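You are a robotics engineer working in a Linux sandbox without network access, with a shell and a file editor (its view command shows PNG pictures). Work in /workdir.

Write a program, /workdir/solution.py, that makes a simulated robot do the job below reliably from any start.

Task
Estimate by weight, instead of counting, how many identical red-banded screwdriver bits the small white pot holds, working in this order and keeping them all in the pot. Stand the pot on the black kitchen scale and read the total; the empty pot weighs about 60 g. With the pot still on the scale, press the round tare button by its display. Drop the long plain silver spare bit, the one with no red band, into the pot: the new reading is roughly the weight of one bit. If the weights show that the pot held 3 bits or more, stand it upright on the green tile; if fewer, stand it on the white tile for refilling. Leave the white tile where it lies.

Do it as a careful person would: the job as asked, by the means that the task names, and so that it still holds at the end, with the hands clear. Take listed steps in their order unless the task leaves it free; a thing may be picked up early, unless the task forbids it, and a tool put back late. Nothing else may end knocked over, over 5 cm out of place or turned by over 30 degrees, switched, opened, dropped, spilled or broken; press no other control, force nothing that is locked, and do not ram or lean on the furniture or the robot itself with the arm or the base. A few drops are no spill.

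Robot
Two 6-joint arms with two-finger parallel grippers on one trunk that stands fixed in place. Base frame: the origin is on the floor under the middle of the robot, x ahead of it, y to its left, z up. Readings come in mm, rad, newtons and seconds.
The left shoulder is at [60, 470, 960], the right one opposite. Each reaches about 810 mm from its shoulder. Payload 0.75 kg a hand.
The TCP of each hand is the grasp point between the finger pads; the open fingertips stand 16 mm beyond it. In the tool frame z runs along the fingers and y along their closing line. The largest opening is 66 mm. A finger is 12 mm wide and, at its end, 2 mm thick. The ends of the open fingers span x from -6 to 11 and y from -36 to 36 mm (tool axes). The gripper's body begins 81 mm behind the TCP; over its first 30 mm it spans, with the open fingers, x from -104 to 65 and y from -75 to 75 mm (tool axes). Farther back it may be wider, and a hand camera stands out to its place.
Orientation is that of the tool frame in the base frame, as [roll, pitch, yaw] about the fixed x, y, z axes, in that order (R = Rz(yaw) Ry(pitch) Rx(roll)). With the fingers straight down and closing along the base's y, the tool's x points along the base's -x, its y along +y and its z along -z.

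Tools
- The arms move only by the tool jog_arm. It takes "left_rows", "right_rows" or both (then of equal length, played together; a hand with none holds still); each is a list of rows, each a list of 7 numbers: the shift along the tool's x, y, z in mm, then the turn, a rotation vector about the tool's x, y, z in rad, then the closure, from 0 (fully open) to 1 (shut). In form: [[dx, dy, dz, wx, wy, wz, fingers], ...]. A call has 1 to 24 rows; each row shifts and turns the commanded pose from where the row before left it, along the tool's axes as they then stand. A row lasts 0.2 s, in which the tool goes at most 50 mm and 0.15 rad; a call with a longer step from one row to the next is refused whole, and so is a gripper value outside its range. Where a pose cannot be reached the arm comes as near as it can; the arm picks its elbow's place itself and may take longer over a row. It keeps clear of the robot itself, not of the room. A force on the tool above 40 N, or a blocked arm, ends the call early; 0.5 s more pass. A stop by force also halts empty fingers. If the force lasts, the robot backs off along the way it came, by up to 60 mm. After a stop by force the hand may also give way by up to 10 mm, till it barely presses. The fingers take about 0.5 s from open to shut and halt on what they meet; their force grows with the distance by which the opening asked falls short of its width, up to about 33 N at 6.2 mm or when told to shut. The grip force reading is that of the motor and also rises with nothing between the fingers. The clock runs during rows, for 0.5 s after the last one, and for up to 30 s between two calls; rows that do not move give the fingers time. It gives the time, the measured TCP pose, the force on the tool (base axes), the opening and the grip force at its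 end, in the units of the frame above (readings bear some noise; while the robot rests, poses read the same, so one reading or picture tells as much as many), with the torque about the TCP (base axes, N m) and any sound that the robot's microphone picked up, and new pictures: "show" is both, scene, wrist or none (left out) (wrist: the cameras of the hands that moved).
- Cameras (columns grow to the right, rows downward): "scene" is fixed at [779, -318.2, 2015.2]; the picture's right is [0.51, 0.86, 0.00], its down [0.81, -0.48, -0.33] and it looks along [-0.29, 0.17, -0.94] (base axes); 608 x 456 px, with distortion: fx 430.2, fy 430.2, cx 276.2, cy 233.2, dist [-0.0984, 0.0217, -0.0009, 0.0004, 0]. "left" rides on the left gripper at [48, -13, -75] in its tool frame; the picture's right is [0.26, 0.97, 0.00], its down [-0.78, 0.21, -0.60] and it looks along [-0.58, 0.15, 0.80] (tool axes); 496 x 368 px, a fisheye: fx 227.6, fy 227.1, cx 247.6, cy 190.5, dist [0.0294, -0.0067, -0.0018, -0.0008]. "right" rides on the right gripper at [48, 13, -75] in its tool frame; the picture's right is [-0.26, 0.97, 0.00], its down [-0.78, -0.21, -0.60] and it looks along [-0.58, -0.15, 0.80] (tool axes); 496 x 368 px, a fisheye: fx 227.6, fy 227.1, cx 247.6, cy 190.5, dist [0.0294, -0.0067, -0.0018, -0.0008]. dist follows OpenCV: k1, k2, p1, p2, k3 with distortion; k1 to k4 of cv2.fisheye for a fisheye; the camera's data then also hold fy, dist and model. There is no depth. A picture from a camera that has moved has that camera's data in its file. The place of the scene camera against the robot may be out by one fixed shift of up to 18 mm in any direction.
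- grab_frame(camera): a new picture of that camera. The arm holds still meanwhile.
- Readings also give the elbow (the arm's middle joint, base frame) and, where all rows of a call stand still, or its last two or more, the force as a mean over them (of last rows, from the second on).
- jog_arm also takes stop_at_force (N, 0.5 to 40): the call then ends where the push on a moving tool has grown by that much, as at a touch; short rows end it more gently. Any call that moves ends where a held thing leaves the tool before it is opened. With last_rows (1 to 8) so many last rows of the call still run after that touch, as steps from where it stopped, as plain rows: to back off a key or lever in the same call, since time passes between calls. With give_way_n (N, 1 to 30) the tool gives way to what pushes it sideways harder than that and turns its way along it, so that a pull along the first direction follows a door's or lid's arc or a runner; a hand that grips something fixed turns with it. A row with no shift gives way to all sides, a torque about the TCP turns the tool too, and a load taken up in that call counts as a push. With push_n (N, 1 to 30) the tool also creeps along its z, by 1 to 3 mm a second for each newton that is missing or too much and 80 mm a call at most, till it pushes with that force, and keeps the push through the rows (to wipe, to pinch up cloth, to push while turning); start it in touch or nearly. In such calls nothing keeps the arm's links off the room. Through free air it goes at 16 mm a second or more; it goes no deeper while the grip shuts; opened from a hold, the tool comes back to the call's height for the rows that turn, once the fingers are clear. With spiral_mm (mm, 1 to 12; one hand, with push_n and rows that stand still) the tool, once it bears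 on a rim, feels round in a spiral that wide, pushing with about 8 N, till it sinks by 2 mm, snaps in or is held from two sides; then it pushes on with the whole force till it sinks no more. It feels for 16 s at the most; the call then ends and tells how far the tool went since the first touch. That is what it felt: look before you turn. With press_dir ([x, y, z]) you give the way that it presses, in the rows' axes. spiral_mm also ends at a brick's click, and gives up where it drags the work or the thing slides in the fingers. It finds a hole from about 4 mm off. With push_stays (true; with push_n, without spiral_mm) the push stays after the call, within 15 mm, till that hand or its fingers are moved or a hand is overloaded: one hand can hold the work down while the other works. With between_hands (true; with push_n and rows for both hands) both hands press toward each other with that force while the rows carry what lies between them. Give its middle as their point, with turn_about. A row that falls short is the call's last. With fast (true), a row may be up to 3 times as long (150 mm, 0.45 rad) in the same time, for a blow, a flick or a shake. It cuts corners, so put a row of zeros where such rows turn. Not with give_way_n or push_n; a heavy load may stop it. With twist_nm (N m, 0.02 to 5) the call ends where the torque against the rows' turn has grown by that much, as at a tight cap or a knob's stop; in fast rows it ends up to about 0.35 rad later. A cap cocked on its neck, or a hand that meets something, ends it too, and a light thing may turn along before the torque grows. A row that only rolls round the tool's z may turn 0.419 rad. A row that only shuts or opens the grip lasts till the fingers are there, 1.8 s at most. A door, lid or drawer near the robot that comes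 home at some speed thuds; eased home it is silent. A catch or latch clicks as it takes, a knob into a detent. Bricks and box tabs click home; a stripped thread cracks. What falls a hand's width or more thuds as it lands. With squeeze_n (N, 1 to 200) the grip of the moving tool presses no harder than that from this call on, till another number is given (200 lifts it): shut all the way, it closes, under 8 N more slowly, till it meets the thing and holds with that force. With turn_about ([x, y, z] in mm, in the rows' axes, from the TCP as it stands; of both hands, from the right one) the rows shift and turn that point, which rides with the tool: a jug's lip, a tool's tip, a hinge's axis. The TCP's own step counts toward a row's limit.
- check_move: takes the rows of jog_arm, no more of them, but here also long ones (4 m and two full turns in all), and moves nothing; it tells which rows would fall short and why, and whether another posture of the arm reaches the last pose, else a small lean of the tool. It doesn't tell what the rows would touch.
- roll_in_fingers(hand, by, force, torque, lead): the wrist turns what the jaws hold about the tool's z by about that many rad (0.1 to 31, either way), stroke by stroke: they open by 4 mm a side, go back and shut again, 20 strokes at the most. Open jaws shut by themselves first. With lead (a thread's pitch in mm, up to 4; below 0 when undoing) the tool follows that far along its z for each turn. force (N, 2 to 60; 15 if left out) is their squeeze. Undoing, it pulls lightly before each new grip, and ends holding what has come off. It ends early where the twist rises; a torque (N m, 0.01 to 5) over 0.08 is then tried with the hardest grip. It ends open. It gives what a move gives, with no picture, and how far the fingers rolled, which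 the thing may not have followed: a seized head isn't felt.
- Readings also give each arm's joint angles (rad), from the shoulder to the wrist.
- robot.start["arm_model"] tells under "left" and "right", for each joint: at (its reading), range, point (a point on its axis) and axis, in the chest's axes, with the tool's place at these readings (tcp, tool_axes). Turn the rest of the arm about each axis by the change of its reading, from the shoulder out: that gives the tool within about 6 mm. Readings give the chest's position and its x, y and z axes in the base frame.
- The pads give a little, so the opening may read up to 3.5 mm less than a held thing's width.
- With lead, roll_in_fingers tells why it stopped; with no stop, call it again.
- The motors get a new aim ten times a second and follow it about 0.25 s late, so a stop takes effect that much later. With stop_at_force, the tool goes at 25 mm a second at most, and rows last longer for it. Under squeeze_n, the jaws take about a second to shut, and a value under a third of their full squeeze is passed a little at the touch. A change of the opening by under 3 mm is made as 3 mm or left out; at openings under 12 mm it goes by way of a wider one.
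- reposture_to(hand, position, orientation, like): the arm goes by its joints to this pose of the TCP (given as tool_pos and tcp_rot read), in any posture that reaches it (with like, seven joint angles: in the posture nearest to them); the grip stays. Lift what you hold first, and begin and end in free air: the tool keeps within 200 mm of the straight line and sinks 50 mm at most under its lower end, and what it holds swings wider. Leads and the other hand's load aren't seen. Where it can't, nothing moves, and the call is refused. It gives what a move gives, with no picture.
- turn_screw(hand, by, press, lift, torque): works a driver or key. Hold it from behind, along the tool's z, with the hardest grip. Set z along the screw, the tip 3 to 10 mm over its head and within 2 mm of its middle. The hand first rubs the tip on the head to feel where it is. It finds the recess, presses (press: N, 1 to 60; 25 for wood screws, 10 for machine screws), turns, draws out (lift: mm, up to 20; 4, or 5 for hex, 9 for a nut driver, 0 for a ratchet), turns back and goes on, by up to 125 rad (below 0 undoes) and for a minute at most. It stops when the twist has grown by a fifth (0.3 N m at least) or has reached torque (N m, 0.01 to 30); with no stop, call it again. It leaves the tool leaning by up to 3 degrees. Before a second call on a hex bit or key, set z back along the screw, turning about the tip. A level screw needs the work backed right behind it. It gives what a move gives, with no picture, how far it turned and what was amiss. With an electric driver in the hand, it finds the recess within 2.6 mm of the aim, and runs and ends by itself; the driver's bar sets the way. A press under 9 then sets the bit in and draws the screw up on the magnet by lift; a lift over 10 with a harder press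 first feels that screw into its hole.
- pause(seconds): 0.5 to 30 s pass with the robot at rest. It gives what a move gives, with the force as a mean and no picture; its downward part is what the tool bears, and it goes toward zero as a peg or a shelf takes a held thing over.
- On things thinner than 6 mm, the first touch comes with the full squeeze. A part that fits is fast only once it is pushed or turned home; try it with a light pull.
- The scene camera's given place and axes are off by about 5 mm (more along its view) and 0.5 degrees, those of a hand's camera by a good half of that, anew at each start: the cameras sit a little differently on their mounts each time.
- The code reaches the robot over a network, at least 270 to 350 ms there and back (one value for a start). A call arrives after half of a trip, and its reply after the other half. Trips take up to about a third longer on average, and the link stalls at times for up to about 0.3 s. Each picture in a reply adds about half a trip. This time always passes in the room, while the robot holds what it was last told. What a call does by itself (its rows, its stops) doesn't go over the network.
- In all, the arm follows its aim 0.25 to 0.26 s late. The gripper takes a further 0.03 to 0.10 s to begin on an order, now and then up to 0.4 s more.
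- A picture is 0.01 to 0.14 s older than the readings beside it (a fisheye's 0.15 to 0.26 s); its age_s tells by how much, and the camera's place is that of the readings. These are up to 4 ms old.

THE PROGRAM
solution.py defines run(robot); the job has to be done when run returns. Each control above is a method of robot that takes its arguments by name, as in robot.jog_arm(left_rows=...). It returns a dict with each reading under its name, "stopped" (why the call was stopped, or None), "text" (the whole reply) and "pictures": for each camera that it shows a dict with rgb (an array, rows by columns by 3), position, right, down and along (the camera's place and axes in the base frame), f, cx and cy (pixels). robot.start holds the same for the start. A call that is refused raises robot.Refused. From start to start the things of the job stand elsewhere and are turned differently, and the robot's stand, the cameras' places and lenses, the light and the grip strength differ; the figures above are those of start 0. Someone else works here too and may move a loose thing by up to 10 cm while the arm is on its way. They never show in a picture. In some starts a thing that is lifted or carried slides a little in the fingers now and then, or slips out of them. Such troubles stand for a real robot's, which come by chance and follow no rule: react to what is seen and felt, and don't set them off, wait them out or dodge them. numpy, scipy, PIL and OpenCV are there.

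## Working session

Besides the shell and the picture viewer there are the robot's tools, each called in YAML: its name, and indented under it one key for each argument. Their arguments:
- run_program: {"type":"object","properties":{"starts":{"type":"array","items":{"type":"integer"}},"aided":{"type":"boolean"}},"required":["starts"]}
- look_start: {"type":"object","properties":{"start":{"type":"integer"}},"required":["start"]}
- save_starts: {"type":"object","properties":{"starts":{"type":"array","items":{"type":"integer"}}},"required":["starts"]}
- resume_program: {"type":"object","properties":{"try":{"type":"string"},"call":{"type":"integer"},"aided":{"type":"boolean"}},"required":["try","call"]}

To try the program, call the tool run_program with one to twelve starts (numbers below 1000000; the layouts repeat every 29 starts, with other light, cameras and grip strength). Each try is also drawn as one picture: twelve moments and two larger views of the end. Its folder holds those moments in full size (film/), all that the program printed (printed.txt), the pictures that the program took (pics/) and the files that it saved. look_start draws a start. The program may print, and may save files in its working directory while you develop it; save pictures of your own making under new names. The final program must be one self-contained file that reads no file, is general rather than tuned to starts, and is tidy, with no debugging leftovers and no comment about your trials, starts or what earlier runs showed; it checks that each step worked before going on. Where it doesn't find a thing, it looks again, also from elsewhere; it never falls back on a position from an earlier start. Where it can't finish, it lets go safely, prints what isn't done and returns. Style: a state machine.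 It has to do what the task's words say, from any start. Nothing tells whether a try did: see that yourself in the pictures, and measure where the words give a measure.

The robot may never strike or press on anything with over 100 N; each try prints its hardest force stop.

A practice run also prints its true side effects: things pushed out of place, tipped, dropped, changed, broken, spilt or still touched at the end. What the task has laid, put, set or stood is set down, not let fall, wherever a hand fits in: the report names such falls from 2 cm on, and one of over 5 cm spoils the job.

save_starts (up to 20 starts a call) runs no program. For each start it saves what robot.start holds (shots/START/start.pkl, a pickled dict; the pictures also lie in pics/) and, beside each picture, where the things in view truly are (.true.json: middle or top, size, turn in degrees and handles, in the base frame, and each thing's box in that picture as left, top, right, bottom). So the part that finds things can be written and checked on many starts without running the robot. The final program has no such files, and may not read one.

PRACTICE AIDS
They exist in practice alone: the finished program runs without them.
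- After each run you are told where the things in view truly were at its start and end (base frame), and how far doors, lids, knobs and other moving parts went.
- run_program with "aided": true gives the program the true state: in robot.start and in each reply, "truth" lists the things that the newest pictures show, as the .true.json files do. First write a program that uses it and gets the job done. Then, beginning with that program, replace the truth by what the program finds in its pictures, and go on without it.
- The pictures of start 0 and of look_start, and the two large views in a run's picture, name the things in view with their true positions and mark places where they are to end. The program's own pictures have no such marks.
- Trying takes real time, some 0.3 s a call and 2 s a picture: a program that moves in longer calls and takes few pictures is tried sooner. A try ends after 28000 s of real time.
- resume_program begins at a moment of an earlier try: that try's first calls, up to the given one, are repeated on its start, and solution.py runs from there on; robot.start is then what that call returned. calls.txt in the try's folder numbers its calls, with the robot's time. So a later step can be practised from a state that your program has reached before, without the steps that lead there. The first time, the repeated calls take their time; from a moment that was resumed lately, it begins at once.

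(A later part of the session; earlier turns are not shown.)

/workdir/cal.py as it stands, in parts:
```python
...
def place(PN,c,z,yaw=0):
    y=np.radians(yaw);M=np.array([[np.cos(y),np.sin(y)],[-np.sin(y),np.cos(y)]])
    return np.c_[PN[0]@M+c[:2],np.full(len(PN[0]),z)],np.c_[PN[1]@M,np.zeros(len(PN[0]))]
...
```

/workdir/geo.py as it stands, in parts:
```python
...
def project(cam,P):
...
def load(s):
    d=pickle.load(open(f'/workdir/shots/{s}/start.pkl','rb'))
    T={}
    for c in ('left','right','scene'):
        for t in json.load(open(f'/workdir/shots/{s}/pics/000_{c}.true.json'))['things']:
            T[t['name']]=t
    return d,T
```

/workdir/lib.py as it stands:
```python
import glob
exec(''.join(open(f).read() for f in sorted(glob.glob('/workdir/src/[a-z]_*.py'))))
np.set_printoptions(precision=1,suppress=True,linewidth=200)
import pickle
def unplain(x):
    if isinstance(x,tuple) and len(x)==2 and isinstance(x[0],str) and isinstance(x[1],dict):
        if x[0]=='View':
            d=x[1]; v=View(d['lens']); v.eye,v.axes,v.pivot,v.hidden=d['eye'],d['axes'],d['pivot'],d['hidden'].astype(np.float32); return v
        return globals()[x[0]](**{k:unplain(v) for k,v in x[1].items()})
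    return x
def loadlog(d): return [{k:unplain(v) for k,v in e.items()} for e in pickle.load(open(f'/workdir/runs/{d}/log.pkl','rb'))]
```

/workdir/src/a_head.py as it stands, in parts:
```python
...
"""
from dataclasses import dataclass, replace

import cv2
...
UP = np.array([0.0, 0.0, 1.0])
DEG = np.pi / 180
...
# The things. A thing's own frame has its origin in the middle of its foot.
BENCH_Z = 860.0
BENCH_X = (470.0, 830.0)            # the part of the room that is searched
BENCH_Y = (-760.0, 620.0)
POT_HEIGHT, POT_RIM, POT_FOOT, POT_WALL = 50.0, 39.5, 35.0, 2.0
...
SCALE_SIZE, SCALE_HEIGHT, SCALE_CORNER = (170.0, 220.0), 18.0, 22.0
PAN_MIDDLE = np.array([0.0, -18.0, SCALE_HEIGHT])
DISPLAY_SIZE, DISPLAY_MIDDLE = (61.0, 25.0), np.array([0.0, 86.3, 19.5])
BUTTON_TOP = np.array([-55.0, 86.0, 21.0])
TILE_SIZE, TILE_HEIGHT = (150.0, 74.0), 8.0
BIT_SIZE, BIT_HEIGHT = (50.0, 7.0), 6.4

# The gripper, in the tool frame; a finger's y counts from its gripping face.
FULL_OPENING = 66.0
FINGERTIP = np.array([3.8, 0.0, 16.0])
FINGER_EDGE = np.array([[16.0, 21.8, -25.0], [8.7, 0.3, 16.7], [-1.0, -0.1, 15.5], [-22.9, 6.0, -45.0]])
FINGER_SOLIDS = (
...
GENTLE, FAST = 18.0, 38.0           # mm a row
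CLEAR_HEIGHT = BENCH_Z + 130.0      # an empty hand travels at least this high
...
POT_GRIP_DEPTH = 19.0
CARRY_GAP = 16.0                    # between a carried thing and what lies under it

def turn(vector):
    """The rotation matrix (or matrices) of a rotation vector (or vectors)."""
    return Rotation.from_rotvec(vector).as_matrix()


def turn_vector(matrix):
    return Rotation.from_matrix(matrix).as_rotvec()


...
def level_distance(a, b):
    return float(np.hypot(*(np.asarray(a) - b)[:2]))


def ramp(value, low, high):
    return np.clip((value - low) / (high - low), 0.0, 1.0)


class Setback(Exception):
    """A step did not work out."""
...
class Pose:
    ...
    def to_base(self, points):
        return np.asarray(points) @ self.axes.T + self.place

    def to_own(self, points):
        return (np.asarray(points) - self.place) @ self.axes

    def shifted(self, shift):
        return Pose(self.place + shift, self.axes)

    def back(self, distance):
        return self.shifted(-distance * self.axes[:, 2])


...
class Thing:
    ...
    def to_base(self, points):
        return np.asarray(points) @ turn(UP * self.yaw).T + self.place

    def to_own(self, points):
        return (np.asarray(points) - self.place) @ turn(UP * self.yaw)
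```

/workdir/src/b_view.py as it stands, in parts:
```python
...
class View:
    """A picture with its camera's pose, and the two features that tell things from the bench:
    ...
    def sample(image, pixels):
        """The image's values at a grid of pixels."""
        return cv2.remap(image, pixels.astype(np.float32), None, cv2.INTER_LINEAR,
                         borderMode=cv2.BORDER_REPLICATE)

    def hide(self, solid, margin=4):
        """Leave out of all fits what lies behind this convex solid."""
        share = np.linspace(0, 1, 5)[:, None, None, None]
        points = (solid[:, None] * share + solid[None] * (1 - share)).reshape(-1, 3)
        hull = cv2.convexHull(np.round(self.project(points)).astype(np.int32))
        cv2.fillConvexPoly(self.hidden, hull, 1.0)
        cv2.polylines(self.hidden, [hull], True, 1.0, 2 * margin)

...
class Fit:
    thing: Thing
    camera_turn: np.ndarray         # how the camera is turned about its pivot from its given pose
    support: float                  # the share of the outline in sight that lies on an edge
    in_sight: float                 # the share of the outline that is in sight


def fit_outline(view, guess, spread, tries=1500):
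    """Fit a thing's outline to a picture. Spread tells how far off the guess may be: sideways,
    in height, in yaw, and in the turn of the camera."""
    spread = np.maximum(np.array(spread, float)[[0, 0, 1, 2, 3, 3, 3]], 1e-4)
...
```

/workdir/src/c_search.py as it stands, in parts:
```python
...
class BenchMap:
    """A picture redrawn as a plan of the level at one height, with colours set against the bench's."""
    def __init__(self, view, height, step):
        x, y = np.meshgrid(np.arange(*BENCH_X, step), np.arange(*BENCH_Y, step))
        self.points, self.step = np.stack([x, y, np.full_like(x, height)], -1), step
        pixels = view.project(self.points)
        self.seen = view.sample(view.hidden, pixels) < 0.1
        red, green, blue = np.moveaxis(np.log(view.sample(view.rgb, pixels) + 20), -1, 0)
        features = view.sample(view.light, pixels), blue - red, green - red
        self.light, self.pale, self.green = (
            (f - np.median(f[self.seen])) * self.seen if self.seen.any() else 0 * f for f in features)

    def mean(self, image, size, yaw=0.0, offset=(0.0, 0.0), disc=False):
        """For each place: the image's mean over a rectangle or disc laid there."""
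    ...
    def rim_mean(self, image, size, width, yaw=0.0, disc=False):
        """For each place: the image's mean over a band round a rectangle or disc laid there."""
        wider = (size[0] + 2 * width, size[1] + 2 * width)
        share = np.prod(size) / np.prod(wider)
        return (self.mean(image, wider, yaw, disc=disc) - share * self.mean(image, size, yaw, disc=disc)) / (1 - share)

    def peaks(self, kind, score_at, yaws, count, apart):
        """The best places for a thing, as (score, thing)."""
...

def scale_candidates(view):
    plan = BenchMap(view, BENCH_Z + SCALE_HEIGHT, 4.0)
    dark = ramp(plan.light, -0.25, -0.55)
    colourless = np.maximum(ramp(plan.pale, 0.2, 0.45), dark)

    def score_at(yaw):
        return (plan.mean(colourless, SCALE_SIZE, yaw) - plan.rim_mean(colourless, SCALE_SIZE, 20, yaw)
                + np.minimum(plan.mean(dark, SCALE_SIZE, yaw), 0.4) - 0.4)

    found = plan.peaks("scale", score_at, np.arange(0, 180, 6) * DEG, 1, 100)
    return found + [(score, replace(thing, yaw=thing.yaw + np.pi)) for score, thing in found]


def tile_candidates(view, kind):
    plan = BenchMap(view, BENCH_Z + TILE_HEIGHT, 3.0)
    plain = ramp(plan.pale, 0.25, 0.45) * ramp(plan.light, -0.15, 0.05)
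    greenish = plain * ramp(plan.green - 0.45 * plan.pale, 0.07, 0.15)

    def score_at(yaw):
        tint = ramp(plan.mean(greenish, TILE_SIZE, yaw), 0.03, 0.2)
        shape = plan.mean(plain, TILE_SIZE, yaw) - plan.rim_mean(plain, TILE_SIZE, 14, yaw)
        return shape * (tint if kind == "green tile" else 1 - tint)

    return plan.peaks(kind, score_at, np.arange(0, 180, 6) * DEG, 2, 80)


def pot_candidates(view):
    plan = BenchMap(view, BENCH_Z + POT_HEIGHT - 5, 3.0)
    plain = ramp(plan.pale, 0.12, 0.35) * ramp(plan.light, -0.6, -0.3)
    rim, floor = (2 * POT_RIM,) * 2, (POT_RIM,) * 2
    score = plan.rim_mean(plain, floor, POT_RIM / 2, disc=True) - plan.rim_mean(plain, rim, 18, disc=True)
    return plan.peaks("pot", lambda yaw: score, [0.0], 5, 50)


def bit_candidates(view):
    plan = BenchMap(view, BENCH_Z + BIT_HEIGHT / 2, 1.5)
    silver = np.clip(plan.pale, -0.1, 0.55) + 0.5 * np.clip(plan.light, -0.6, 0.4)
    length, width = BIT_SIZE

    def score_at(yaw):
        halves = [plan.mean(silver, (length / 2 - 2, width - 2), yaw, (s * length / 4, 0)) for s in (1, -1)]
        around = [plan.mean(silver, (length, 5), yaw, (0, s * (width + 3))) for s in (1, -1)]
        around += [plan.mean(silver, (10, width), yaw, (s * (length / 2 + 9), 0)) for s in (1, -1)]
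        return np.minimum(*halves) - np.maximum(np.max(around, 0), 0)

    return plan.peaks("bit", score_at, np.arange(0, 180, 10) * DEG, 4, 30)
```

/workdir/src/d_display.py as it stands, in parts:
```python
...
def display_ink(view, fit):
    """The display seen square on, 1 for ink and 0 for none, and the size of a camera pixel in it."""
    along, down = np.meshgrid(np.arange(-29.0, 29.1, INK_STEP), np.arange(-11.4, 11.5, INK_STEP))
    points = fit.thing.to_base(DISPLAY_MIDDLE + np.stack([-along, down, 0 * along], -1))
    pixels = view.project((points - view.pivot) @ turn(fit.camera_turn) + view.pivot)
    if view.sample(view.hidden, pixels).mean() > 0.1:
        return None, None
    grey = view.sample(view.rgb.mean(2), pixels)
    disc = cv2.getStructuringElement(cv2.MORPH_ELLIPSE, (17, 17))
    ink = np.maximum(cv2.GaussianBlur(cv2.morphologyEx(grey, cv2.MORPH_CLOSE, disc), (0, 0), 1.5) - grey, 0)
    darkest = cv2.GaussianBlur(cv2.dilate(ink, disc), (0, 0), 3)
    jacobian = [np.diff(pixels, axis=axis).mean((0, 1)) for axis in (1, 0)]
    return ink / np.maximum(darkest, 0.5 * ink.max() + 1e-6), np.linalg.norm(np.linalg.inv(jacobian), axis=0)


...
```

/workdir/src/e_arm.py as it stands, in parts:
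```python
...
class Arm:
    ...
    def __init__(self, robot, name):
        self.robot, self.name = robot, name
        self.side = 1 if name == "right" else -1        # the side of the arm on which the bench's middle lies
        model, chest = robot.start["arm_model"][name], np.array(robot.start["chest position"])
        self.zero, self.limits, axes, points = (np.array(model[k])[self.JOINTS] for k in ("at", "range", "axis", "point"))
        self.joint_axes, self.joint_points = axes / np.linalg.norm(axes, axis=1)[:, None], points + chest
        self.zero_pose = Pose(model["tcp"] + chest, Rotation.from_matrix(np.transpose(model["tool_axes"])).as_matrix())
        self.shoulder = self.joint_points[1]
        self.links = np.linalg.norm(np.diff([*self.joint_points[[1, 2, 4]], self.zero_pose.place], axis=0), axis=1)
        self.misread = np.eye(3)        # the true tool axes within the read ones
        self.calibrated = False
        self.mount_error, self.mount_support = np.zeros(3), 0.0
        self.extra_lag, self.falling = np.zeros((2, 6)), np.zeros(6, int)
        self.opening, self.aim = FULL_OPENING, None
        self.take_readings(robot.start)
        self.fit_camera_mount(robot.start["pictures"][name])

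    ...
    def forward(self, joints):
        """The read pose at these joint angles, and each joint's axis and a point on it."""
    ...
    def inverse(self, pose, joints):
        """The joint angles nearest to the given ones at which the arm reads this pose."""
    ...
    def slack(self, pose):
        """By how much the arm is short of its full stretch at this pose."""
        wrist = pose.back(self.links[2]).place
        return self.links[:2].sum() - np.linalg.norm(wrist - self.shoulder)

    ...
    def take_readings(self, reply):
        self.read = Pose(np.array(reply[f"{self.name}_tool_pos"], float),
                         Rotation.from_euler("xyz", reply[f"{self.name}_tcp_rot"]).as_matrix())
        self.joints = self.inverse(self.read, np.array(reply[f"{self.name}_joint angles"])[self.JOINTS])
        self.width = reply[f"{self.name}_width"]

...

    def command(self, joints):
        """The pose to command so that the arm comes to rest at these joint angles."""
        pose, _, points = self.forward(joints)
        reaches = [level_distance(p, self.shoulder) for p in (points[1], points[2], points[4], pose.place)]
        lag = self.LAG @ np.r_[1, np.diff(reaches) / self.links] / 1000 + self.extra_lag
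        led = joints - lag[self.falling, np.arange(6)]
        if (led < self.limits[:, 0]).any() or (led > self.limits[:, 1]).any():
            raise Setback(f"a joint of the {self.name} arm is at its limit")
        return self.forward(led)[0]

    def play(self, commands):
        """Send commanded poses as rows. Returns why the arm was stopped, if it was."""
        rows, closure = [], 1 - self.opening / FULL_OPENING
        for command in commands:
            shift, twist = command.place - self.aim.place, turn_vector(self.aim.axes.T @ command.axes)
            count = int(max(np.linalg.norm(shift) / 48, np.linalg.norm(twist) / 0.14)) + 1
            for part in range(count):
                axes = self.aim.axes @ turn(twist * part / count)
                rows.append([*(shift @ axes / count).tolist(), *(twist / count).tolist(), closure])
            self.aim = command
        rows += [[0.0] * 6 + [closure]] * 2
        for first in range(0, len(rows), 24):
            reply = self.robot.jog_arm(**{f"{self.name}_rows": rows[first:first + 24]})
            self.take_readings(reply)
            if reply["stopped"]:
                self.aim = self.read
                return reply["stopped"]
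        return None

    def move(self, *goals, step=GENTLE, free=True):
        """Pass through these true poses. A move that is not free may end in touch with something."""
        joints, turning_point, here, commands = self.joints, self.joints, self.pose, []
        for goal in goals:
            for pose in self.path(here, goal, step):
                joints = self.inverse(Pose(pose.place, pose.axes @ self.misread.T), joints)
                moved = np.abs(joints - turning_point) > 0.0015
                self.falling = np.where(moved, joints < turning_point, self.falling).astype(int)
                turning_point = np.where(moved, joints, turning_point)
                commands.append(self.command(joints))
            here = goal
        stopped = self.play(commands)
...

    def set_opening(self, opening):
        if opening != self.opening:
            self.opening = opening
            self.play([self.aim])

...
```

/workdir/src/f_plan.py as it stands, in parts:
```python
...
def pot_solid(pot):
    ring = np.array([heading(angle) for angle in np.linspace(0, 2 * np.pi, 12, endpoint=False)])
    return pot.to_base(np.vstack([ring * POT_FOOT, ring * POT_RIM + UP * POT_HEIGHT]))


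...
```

View /tmp/a.png

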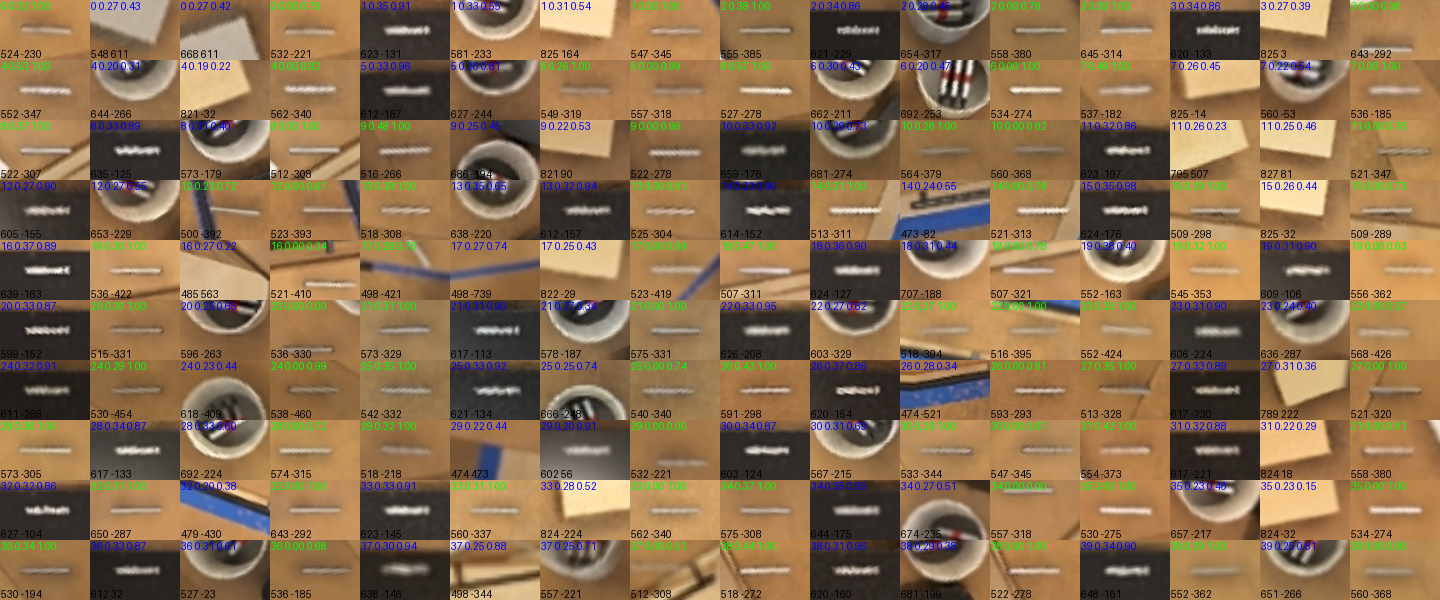

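```bash
cd /workdir; python - <<'E'
p='/workdir/src/e_arm.py'; s=open(p).read()
a=s.index("    def command(self, joints):"); b=s.index("    def set_opening")
s=s[:a]+'''    def command(self, joints):
        """The pose to command so that the arm comes to rest at these joint angles."""
        pose, _, points = self.forward(joints)
        reaches = [level_distance(p, self.shoulder) for p in (points[1], points[2], points[4], pose.place)]
        lag = self.LAG @ np.r_[1, np.diff(reaches) / self.links] / 1000 + self.extra_lag
        led = joints - lag[self.falling, np.arange(6)] + self.trim
        if (led < self.limits[:, 0]).any() or (led > self.limits[:, 1]).any():
            raise Setback(f"a joint of the {self.name} arm is at its limit")
        return self.forward(led)[0]

    def play(self, commands):
        """Send commanded poses as rows. Returns why the arm was stopped, if it was."""
        rows, closure, aim = [], 1 - self.opening / FULL_OPENING, self.aim
        for command in commands:
            shift, twist = command.place - aim.place, turn_vector(aim.axes.T @ command.axes)
            count = int(max(np.linalg.norm(shift) / 48, np.linalg.norm(twist) / 0.14)) + 1
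            for part in range(count):
                axes = aim.axes @ turn(twist * part / count)
                rows.append([*(shift @ axes / count).tolist(), *(twist / count).tolist(), closure])
            aim = command
        rows += [[0.0] * 6 + [closure]] * 2
        for first in range(0, len(rows), 24):
            reply = self.robot.jog_arm(**{f"{self.name}_rows": rows[first:first + 24]})
            self.take_readings(reply)
            if reply["stopped"]:
                self.aim = self.read
                return reply["stopped"]
        self.aim = aim
        return None

    def joint_path(self, goals, step):
        joints, here, path = self.joints, self.pose, []
        for goal in goals:
            for pose in self.path(here, goal, step):
                joints = self.inverse(Pose(pose.place, pose.axes @ self.misread.T), joints)
                path.append(joints)
            here = goal
        return path

    def follow(self, path):
        """Run along a path of joint angles. Returns each joint's last run without turning back."""
        last, run, commands = self.joints, np.zeros(6), []
        for joints in path:
            moved = np.abs(joints - last) > 0.0015
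            turned = moved & ((joints < last) != self.falling)
            run = np.where(turned, 0, run) + moved * np.abs(joints - last)
            last = np.where(moved, joints, last)
            self.falling, self.trim = self.falling ^ turned, self.trim * ~turned
            commands.append(self.command(joints))
        stopped = self.play(commands)
        if stopped and self.slack(self.pose) < 45 and "force" in stopped and self.false_stops < 12:
            # Near full stretch the joints' friction alone can read as a force.
            self.false_stops += 1
            nearest = np.argmin([np.abs(joints - self.joints).max() for joints in path])
            return self.follow(path[nearest:])
        if stopped:
            raise Setback(f"the {self.name} arm was stopped: {stopped}")
        return run

    def move(self, *goals, step=GENTLE):
        """Pass through these true poses in free air."""
        path = self.joint_path(goals, step)
        self.trim = np.zeros(6)
        learned = 0.5 * (self.follow(path) > 0.025) * (self.joints - path[-1])
        self.extra_lag[self.falling, np.arange(6)] += learned.clip(-0.005, 0.005)
        self.trim = learned.clip(-0.005, 0.005)

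    def reach(self, goal, tolerance):
        """Move to the goal, then correct till the hand is within the tolerance along each axis."""
        self.move(goal)
        for _ in range(3):
            if (np.abs(self.read.place - goal.place) < tolerance).all():
                break
            joints = self.joint_path([goal], GENTLE)[-1]
            self.trim = self.trim + (joints - self.joints) * ((joints < self.joints) == self.falling)
            self.follow([joints])

    @staticmethod
    def lifted(pose):
        """This pose, drawn back along the fingers to a height at which the hand clears everything."""
        return pose.back(max(CLEAR_HEIGHT - pose.place[2], 0.0) / -pose.axes[2, 2])

    def travel(self, goal):
        self.move(self.lifted(self.pose), self.lifted(goal), goal, step=FAST)

    def lower_to_touch(self, goal, beyond=20.0):
        """From just above the goal, go down until the hand no longer follows, and tell if it did."""
        self.follow(self.joint_path([goal.shifted(UP)], GENTLE))
        for depth in np.arange(3.0, beyond, 4.0):
            height = self.read.place[2]
            self.follow(self.joint_path([goal.shifted(-depth * UP)], GENTLE))
            if height - self.read.place[2] < 1.5 and self.read.place[2] > goal.place[2] - depth + 3.0:
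                return True
        return False

    def ease(self):
        """Stop pressing."""
        self.play([self.command(self.joints)])

'''+s[b:]
s=s.replace("self.extra_lag, self.falling = np.zeros((2, 6)), np.zeros(6, int)","self.extra_lag, self.trim, self.falling = np.zeros((2, 6)), np.zeros(6), np.zeros(6, int)\n        self.false_stops = 0")
open(p,'w').write(s)

p='/workdir/src/a_head.py'; s=open(p).read()
s=s.replace('''BENCH_Z = 860.0
''','''BENCH_Z, BENCH_EDGE = 860.0, 495.0
''').replace('''PAN_MIDDLE = np.array([0.0, -18.0, SCALE_HEIGHT])
''','''PAN_SIZE, PAN_MIDDLE = (146.0, 140.0), np.array([0.0, -18.0, SCALE_HEIGHT])
LOGO_MIDDLE = np.array([0.0, -92.0, SCALE_HEIGHT])
''').replace("CARRY_GAP = 16.0 ","CARRY_GAP = 15.0 ").replace("from dataclasses import dataclass, replace\n","from collections import Counter\nfrom dataclasses import dataclass, replace\nfrom enum import Enum\nfrom itertools import product\n")
s+='''
    def distance(self, points):
        """How far these points lie beyond the thing's footprint; below 0 over it."""
        size, corner = FOOTPRINTS[self.kind]
        beyond = np.abs(self.to_own(points)[..., :2]) - np.array(size) / 2 + corner
        return np.linalg.norm(np.maximum(beyond, 0), axis=-1) + np.minimum(beyond.max(-1), 0) - corner
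'''
s=s.replace('''BIT_SIZE, BIT_HEIGHT = (50.0, 7.0), 6.4
''','''BIT_SIZE, BIT_HEIGHT = (50.0, 7.0), 6.4
TILES = ("green tile", "white tile")
TOPS = {"scale": SCALE_HEIGHT, "green tile": TILE_HEIGHT, "white tile": TILE_HEIGHT}
FOOTPRINTS = {"scale": (SCALE_SIZE, SCALE_CORNER), "pot": ((2 * POT_RIM,) * 2, POT_RIM), "bit": (BIT_SIZE, 0.0),
              "green tile": (TILE_SIZE, 0.0), "white tile": (TILE_SIZE, 0.0)}
''')
open(p,'w').write(s)
E
cat > t_green.py <<'E'
from lib import *
from geo import load
for s in range(40):
    S,T=load(s); v=View(S['pictures']['scene']); T={**load(s%29)[1],**T}; o=[]
    for n in('green subway tile','white subway tile'):
        f=fit_outline(v,Thing('green tile',np.r_[T[n]['centre'][:2],860.],T[n]['yaw']*DEG),(12,2,2*DEG,0),800)
        a,b=np.meshgrid(np.linspace(-65,65,20),np.linspace(-28,28,10))
        r,g,b_=np.moveaxis(np.log(v.sample(v.rgb,v.project(f.thing.to_base(np.stack([a,b,0*a+8],-1))))+20),-1,0)
        o.append('%.2f g-r %s  g-(r+b)/2 %s rgb %s'%(f.support,np.percentile(100*(g-r),[50,85]),np.percentile(100*(g-(r+b_)/2),[50,85]),np.int32(np.exp([np.median(x) for x in(r,g,b_)])-20)))
    print(s,' | '.join(o))
E
python t_green.py
```

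```text
0 1.00 g-r [ 9.9 10.5]  g-(r+b)/2 [15.3 15.9] rgb [161 180 143] | 1.00 g-r [-2.  -1.5]  g-(r+b)/2 [2.7 3. ] rgb [254 249 230]
1 1.00 g-r [6.2 7. ]  g-(r+b)/2 [11.1 11.8] rgb [194 208 174] | 0.89 g-r [-3.  -2.4]  g-(r+b)/2 [0.8 1.2] rgb [254 246 234]
2 1.00 g-r [15.  15.5]  g-(r+b)/2 [15.5 15.9] rgb [132 157 131] | 0.92 g-r [-1.  -0.7]  g-(r+b)/2 [2.  2.2] rgb [214 212 201]
3 0.96 g-r [10.4 11.1]  g-(r+b)/2 [13.9 14.5] rgb [174 195 160] | 0.78 g-r [-2.3 -1.6]  g-(r+b)/2 [1.5 2. ] rgb [254 247 234]
4 1.00 g-r [13.3 14.1]  g-(r+b)/2 [14.2 14.8] rgb [154 179 151] | 0.96 g-r [-1.7 -1.3]  g-(r+b)/2 [1.  1.4] rgb [240 236 227]
5 1.00 g-r [11.  11.7]  g-(r+b)/2 [13.4 13.9] rgb [155 176 148] | 1.00 g-r [-3.6 -3. ]  g-(r+b)/2 [0.9 1.3] rgb [254 244 231]
6 1.00 g-r [11.6 12. ]  g-(r+b)/2 [16.2 16.6] rgb [162 184 146] | 1.00 g-r [-3.1 -3. ]  g-(r+b)/2 [2.4 2.5] rgb [245 236 217]
7 1.00 g-r [10.4 11.1]  g-(r+b)/2 [14.5 15.1] rgb [152 170 138] | 0.94 g-r [-3.8 -3.3]  g-(r+b)/2 [1.3 1.6] rgb [244 235 220]
8 0.96 g-r [13.2 13.7]  g-(r+b)/2 [13.5 13.8] rgb [176 204 175] | 0.93 g-r [-2.9 -2.7]  g-(r+b)/2 [0.3 0.5] rgb [245 238 229]
9 1.00 g-r [12.5 13.1]  g-(r+b)/2 [13.9 14.4] rgb [134 154 130] | 1.00 g-r [-3.4 -3.1]  g-(r+b)/2 [0.4 0.7] rgb [224 215 206]
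10 1.00 g-r [13.2 14.1]  g-(r+b)/2 [16.2 16.6] rgb [136 158 127] | 0.99 g-r [-2.3 -1.8]  g-(r+b)/2 [2.9 3.4] rgb [215 210 192]
11 1.00 g-r [1.7 6.7]  g-(r+b)/2 [ 1.1 10.1] rgb [227 233 228] | 1.00 g-r [-1.5 -1. ]  g-(r+b)/2 [2.2 2.6] rgb [246 242 227]
12 1.00 g-r [8.9 9.7]  g-(r+b)/2 [14.  14.8] rgb [150 166 133] | 1.00 g-r [-4.8 -4.3]  g-(r+b)/2 [1.6 2. ] rgb [249 237 217]
13 1.00 g-r [8.7 9.4]  g-(r+b)/2 [12.8 13.4] rgb [167 184 152] | 1.00 g-r [-3.2 -2.7]  g-(r+b)/2 [0.5 0.9] rgb [224 217 207]
14 0.98 g-r [12.5 13.4]  g-(r+b)/2 [15.  15.7] rgb [160 184 151] | 1.00 g-r [-1.8 -1.3]  g-(r+b)/2 [1.4 1.8] rgb [239 235 223]
15 1.00 g-r [ 9.6 10.2]  g-(r+b)/2 [13.8 14.3] rgb [189 210 172] | 1.00 g-r [-0.7 -0.4]  g-(r+b)/2 [1.7 1.9] rgb [251 249 239]
16 1.00 g-r [9.6 9.9]  g-(r+b)/2 [11.8 12.2] rgb [191 212 182] | 1.00 g-r [0. 0.]  g-(r+b)/2 [0.4 0.7] rgb [255 254 252]
17 1.00 g-r [11.3 11.7]  g-(r+b)/2 [14.5 14.8] rgb [165 188 154] | 1.00 g-r [-2.  -1.9]  g-(r+b)/2 [1.8 1.9] rgb [233 228 215]
18 1.00 g-r [10.1 10.6]  g-(r+b)/2 [13.2 13.6] rgb [185 207 173] | 0.99 g-r [0.  0.1]  g-(r+b)/2 [0.5 0.8] rgb [254 254 251]
19 1.00 g-r [7.1 7.5]  g-(r+b)/2 [14.5 14.9] rgb [198 214 168] | 1.00 g-r [0. 0.]  g-(r+b)/2 [2.5 2.8] rgb [255 254 241]
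20 1.00 g-r [5.6 8.3]  g-(r+b)/2 [ 9.5 12.2] rgb [184 195 168] | 0.96 g-r [-4.2 -3.9]  g-(r+b)/2 [0.8 1. ] rgb [240 229 215]
21 1.00 g-r [19.  19.4]  g-(r+b)/2 [15.  15.3] rgb [150 185 164] | 0.99 g-r [1.4 1.6]  g-(r+b)/2 [1.1 1.3] rgb [240 244 242]
22 1.00 g-r [11.1 12.2]  g-(r+b)/2 [13.7 14.5] rgb [185 210 176] | 0.88 g-r [0.  0.3]  g-(r+b)/2 [2.4 2.8] rgb [254 254 241]
23 1.00 g-r [11.1 11.6]  g-(r+b)/2 [15.7 16. ] rgb [166 188 149] | 1.00 g-r [-1.5 -1.2]  g-(r+b)/2 [2.4 2.7] rgb [245 241 225]
24 1.00 g-r [ 8.3 10.9]  g-(r+b)/2 [13.8 15.4] rgb [146 161 129] | 1.00 g-r [-3.7 -3.4]  g-(r+b)/2 [3.  3.3] rgb [221 212 190]
25 1.00 g-r [17.9 18.8]  g-(r+b)/2 [16.1 16.7] rgb [146 178 152] | 1.00 g-r [1.4 1.9]  g-(r+b)/2 [2.6 3.1] rgb [223 226 217]
26 1.00 g-r [7.5 8.2]  g-(r+b)/2 [13.9 14.6] rgb [157 171 135] | 0.98 g-r [-5.8 -5.4]  g-(r+b)/2 [0.7 1.1] rgb [228 214 198]
27 1.00 g-r [-1.7  0.9]  g-(r+b)/2 [2.8 8.6] rgb [233 228 212] | 0.87 g-r [-5.5 -5.3]  g-(r+b)/2 [2.2 2.4] rgb [229 216 193]
28 1.00 g-r [12.8 13.4]  g-(r+b)/2 [16.7 17. ] rgb [176 203 162] | 1.00 g-r [0.  0.1]  g-(r+b)/2 [3.  3.3] rgb [254 254 238]
29 1.00 g-r [10.5 11. ]  g-(r+b)/2 [14.4 14.7] rgb [150 169 137] | 0.95 g-r [-4.7 -4.5]  g-(r+b)/2 [0.8 1. ] rgb [222 211 197]
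30 1.00 g-r [0.9 1.6]  g-(r+b)/2 [-0.1  1.7] rgb [244 247 250] | 1.00 g-r [-1.2 -1.1]  g-(r+b)/2 [0.5 0.7] rgb [247 244 238]
31 1.00 g-r [6.6 7.4]  g-(r+b)/2 [13.3 14. ] rgb [166 179 143] | 1.00 g-r [-7.9 -7.5]  g-(r+b)/2 [0.1 0.5] rgb [246 226 206]
32 0.94 g-r [8.1 9.1]  g-(r+b)/2 [11.4 12.1] rgb [183 201 170] | 0.90 g-r [-0.1  0. ]  g-(r+b)/2 [2.4 2.5] rgb [255 254 240]
33 1.00 g-r [11.1 11.7]  g-(r+b)/2 [13.6 14.2] rgb [190 214 180] | 1.00 g-r [-0.4  0. ]  g-(r+b)/2 [1.3 1.7] rgb [254 252 244]
34 1.00 g-r [10.5 11.1]  g-(r+b)/2 [12.7 13.1] rgb [170 192 162] | 0.97 g-r [-5.2 -5. ]  g-(r+b)/2 [-0.3 -0.1] rgb [244 230 219]
35 1.00 g-r [6.  6.4]  g-(r+b)/2 [13.8 14.1] rgb [175 187 147] | 0.93 g-r [-6.  -5.8]  g-(r+b)/2 [0.9 1.1] rgb [254 238 219]
36 1.00 g-r [2.6 4.3]  g-(r+b)/2 [1.9 7.2] rgb [237 245 245] | 1.00 g-r [-2.  -1.7]  g-(r+b)/2 [2.2 2.3] rgb [227 223 208]
37 1.00 g-r [8.9 9.5]  g-(r+b)/2 [16.  16.4] rgb [156 173 133] | 0.97 g-r [-4.1 -3.8]  g-(r+b)/2 [1.6 1.9] rgb [232 222 205]
38 1.00 g-r [8.5 9.1]  g-(r+b)/2 [14.9 15.5] rgb [172 189 149] | 1.00 g-r [-5.8 -5.3]  g-(r+b)/2 [1.1 1.5] rgb [246 231 211]
39 1.00 g-r [13.5 14.3]  g-(r+b)/2 [15.7 16.3] rgb [166 193 158] | 1.00 g-r [-0.8 -0.5]  g-(r+b)/2 [2.7 2.9] rgb [243 241 225]
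```

```bash
cd /workdir; python - <<'E'
p='/workdir/src/c_search.py'; s=open(p).read()
a=s.index("def tile_candidates"); b=s.index("def pot_candidates")
s=s[:a]+'''def tile_candidates(view, kind):
    plan = BenchMap(view, BENCH_Z + TILE_HEIGHT, 3.0)
    plain = ramp(plan.pale, 0.25, 0.45) * ramp(plan.light, -0.35, -0.1)

    def score_at(yaw):
        return plan.mean(plain, TILE_SIZE, yaw) - plan.rim_mean(plain, TILE_SIZE, 14, yaw)

    return plan.peaks(kind, score_at, np.arange(0, 180, 6) * DEG, 4, 80)


'''+s[b:]
s=s.replace('''[0.0], 5, 50)''','''[0.0], 8, 30)''').replace("* DEG, 4, 30)","* DEG, 8, 18)")
s=s.replace('''        features = view.sample(view.light, pixels), blue - red, green - red
        self.light, self.pale, self.green = (
            (f - np.median(f[self.seen])) * self.seen if self.seen.any() else 0 * f for f in features)
''','''        self.light, self.pale = ((f - np.median(f[self.seen])) * self.seen if self.seen.any() else 0 * f
                                 for f in (view.sample(view.light, pixels), view.sample(view.pale, pixels)))
''').replace('''        red, green, blue = np.moveaxis(np.log(view.sample(view.rgb, pixels) + 20), -1, 0)
''','')
s=s.replace('''def scale_candidates(view):''','''def scale_candidates(view, kind):''').replace('plan.peaks("scale"','plan.peaks(kind').replace('def pot_candidates(view):','def pot_candidates(view, kind):').replace('plan.peaks("pot"','plan.peaks(kind').replace('def bit_candidates(view):','def bit_candidates(view, kind):').replace('plan.peaks("bit"','plan.peaks(kind')
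s+='''

CANDIDATES = {"scale": scale_candidates, "green tile": tile_candidates, "white tile": tile_candidates,
              "pot": pot_candidates, "bit": bit_candidates}
ENOUGH_SUPPORT = {"scale": 0.7, "green tile": 0.7, "white tile": 0.7, "pot": 0.5, "bit": 0.6}


def greenness(view, fit):
    """0 for a white tile and 1 for a green one, judged where the glare is least."""
    along, across = np.meshgrid(np.linspace(-65, 65, 20), np.linspace(-28, 28, 10))
    pixels = fit.project(view, np.stack([along, across, 0 * along + TILE_HEIGHT], -1))
    colours = np.log(view.sample(view.rgb, pixels) + 20)[view.sample(view.hidden, pixels) < 0.1]
    return ramp(np.percentile(colours @ [-0.5, 1.0, -0.5], 85), 0.03, 0.11) if len(colours) else 0.5


def surface_at(place, things):
    """The place on the bench, the scale or a tile that lies straight under or over this one."""
    tops = [TOPS[kind] for kind in TOPS if kind in things and things[kind].distance(place) < 0]
    return np.r_[place[:2], BENCH_Z + max(tops, default=0.0)]


def may_lie_there(thing, things):
    if thing.kind == "bit":
        in_pot = "pot" in things and things["pot"].distance(thing.place) < 5
        is_logo = "scale" in things and level_distance(things["scale"].to_base(LOGO_MIDDLE), thing.place) < 16
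        on_tile = any(things[kind].distance(thing.place) < 6 for kind in TILES if kind in things)
        return not (in_pot or is_logo or on_tile)
    return thing.kind == "pot" or all(things[kind].distance(thing.place) > 25 for kind in TOPS if kind in things)


def search(view, kind, things, doubted):
    """Find a thing in a picture, given the other things and the finds that a closer look denied."""
    found = []
    for score, guess in CANDIDATES[kind](view, kind):
        if score < 0.1 or not may_lie_there(guess, things):
            continue
        guess.place = surface_at(guess.place, things)
        fit = fit_outline(view, guess, (5.0, 8.0 if kind == "scale" else 2.0, 4 * DEG, 0.0), tries=400)
        doubts = sum(other.kind == kind and level_distance(other.place, fit.thing.place) < 25 for other in doubted)
        rank = fit.support + 0.5 * score - 0.4 * doubts
        if kind in TILES:
            rank += 0.35 * greenness(view, fit) * (1 if kind == "green tile" else -1)
        if fit.support > ENOUGH_SUPPORT[kind] and fit.in_sight > 0.5 and doubts < 2:
            found.append((rank, fit.thing))
    return max(found, key=lambda option: option[0])[1] if found else None
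'''
open(p,'w').write(s)

p='/workdir/src/b_view.py'; s=open(p).read()
s=s.replace('''    in_sight: float                 # the share of the outline that is in sight
''','''    in_sight: float                 # the share of the outline that is in sight

    def project(self, view, points):
        """Where points of the thing's own frame appear."""
        return view.project((self.thing.to_base(points) - view.pivot) @ turn(self.camera_turn) + view.pivot)
''')
open(p,'w').write(s)
p='/workdir/src/d_display.py'; s=open(p).read()
s=s.replace('''    points = fit.thing.to_base(DISPLAY_MIDDLE + np.stack([-along, down, 0 * along], -1))
    pixels = view.project((points - view.pivot) @ turn(fit.camera_turn) + view.pivot)
''','''    pixels = fit.project(view, DISPLAY_MIDDLE + np.stack([-along, down, 0 * along], -1))
''')
open(p,'w').write(s)
E
cat > t_scene.py <<'E'
from lib import *
import sys,time
from geo import load
N={'pot':'glue pot','scale':'kitchen scale','green tile':'green subway tile','white tile':'white subway tile','bit':'long driver bit'}
for s in range(int(sys.argv[1]),int(sys.argv[2])):
    S,T=load(s); v=View(S['pictures']['scene']); t0=time.time(); T={**load(s%29)[1],**T}
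    if 'kitchen scale' not in T: T['kitchen scale']=dict(centre=np.array(T['kitchen scale pan']['top'])+[0,18,0])
    th={}; o=[]; off=0
    for k in CANDIDATES:
        t=search(v,k,th,[])
        if t is None: o.append(k+' NONE'); continue
        th[k]=t
        if k=='pot': v.hide(pot_solid(t))
        d=(t.place-T[N[k]]['centre'])[:2]
        if k=='scale': off=d; o.append('scale %s z%.0f yaw %.1f'%(d,t.place[2]-860,(t.yaw/DEG+180)%360-180))
        else: o.append('%s %.0f%s'%(k[:3],np.linalg.norm(d-off),' BAD' if np.linalg.norm(d-off)>20 else ''))
    print(s,' | '.join(o),'%.1fs'%(time.time()-t0))
E
(OMP_NUM_THREADS=1 python t_scene.py 0 20 > /tmp/o1 & OMP_NUM_THREADS=1 python t_scene.py 20 40 > /tmp/o2; wait); cat /tmp/o1 /tmp/o2
```

```text
0 scale [ -7.7 -10.2] z4 yaw 0.2 | gre 3 | whi 2 | pot 3 | bit 2 4.9s
1 scale [ 1.7 -9.1] z-0 yaw 0.3 | gre 2 | whi 7 | pot 4 | bit 3 4.5s
2 scale [-2.9 -1.2] z2 yaw 0.1 | gre 3 | whi 5 | pot 4 | bit 6 6.4s
3 scale [ -0.2 -12.9] z7 yaw -0.1 | gre 3 | whi 9 | pot 5 | bit 9 7.1s
4 scale [-4.9 -9.7] z5 yaw -0.1 | gre 4 | whi 2 | pot 4 | bit 4 6.8s
5 scale [-8.2  1.5] z-8 yaw 0.1 | gre 1 | whi 2 | pot 4 | bit 2 7.0s
6 scale [-6.2 -6.2] z1 yaw -0.3 | gre 3 | whi 1 | pot 2 | bit 2 6.1s
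7 scale [3.3 1.8] z3 yaw -0.6 | gre 4 | whi 7 | pot 2 | bit 3 4.7s
8 scale [11.4  2.6] z2 yaw -0.3 | gre 7 | whi 3 | pot 2 | bit 2 4.1s
9 scale [-1.  10.2] z12 yaw -0.2 | gre 12 | whi 5 | pot 5 | bit 5 4.5s
10 scale [ 4.1 -8.2] z-1 yaw 0.1 | gre 1 | whi 3 | pot 4 | bit 2 4.1s
11 scale [ 5.7 12.7] z0 yaw 0.2 | gre 4 | whi 2 | pot 2 | bit NONE 4.7s
12 scale [-15.    3.1] z3 yaw 0.2 | gre 6 | whi 3 | pot 1 | bit 1 4.7s
13 scale [-6.1 -3.5] z0 yaw -0.0 | gre 3 | whi 2 | pot 2 | bit 1 4.7s
14 scale [-6.1  2.8] z-3 yaw -0.2 | gre 1 | whi 3 | pot 1 | bit 1 4.1s
15 scale [ 0.4 -6. ] z-3 yaw 0.1 | gre 2 | whi 2 | pot 3 | bit 2 3.9s
16 scale [13.5 -7.9] z0 yaw 0.1 | gre 3 | whi 5 | pot 4 | bit 6 4.0s
17 scale [-1.8  4. ] z2 yaw 0.1 | gre 4 | whi 3 | pot 3 | bit 181 BAD 3.8s
18 scale [0.5 9.4] z-3 yaw 0.1 | gre 3 | whi 3 | pot 4 | bit 2 4.4s
19 scale [-11.1  10.6] z-0 yaw -0.3 | gre 2 | whi 3 | pot 2 | bit 2 5.0s
20 scale [-16.7   2.6] z4 yaw -0.3 | gre 2 | whi 3 | pot 5 | bit 6 6.3s
21 scale [-3.9 -1.5] z8 yaw 0.1 | gre 6 | whi 4 | pot 3 | bit 1 5.0s
22 scale [5.4 2.3] z1 yaw -0.3 | gre 6 | whi 4 | pot 1 | bit 5 4.3s
23 scale [-14.8   4.1] z-3 yaw -0.1 | gre 3 | whi 3 | pot 4 | bit 2 7.1s
24 scale [-8.4  9.2] z-5 yaw 0.5 | gre 3 | whi 4 | pot 5 | bit 4 4.9s
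25 scale [3.1 7.8] z6 yaw -0.4 | gre 5 | whi 2 | pot 3 | bit 2 4.3s
26 scale [-0.9 -5.4] z-0 yaw -0.4 | gre 2 | whi 1 | pot 2 | bit 1 5.1s
27 scale [-0.2 -4.5] z6 yaw -0.4 | gre 5 | whi 10 | pot 6 | bit 7 6.4s
28 scale [-0.7  9.7] z5 yaw 0.2 | gre 4 | whi 2 | pot 3 | bit 1 6.5s
29 scale [-14.2   3.3] z15 yaw 0.4 | gre 12 | whi 5 | pot 2 | bit 0 5.1s
30 scale [-13.2   2.5] z1 yaw 0.2 | gre 611 BAD | whi 611 BAD | pot 2 | bit 3 5.0s
31 scale [-2.8  1.4] z-16 yaw -0.2 | gre 4 | whi 7 | pot 4 | bit 5 4.0s
32 scale [7.1 8.7] z11 yaw -0.3 | gre 6 | whi 6 | pot 2 | bit 4 4.1s
33 scale [0.4 4.8] z-13 yaw 0.4 | gre 5 | whi 1 | pot 2 | bit 3 4.1s
34 scale [19.4 10.8] z-2 yaw 0.1 | gre 6 | whi 4 | pot 2 | bit 3 4.3s
35 scale [-4.1 -0.9] z0 yaw -0.0 | gre 3 | whi 5 | pot 3 | bit 0 4.2s
36 scale [-6.3 -8.7] z-6 yaw 0.0 | gre 1 | whi 1 | pot 2 | bit 2 3.9s
37 scale [12.6 -9.1] z-4 yaw 0.8 | gre 6 | whi 7 | pot 5 | bit 36 BAD 4.0s
38 scale [-3.8  7.4] z-3 yaw 0.0 | gre 3 | whi 4 | pot 3 | bit 2 5.1s
39 scale [-7.9  8.6] z-3 yaw 0.6 | gre 3 | whi 5 | pot 2 | bit 4 5.3s
```

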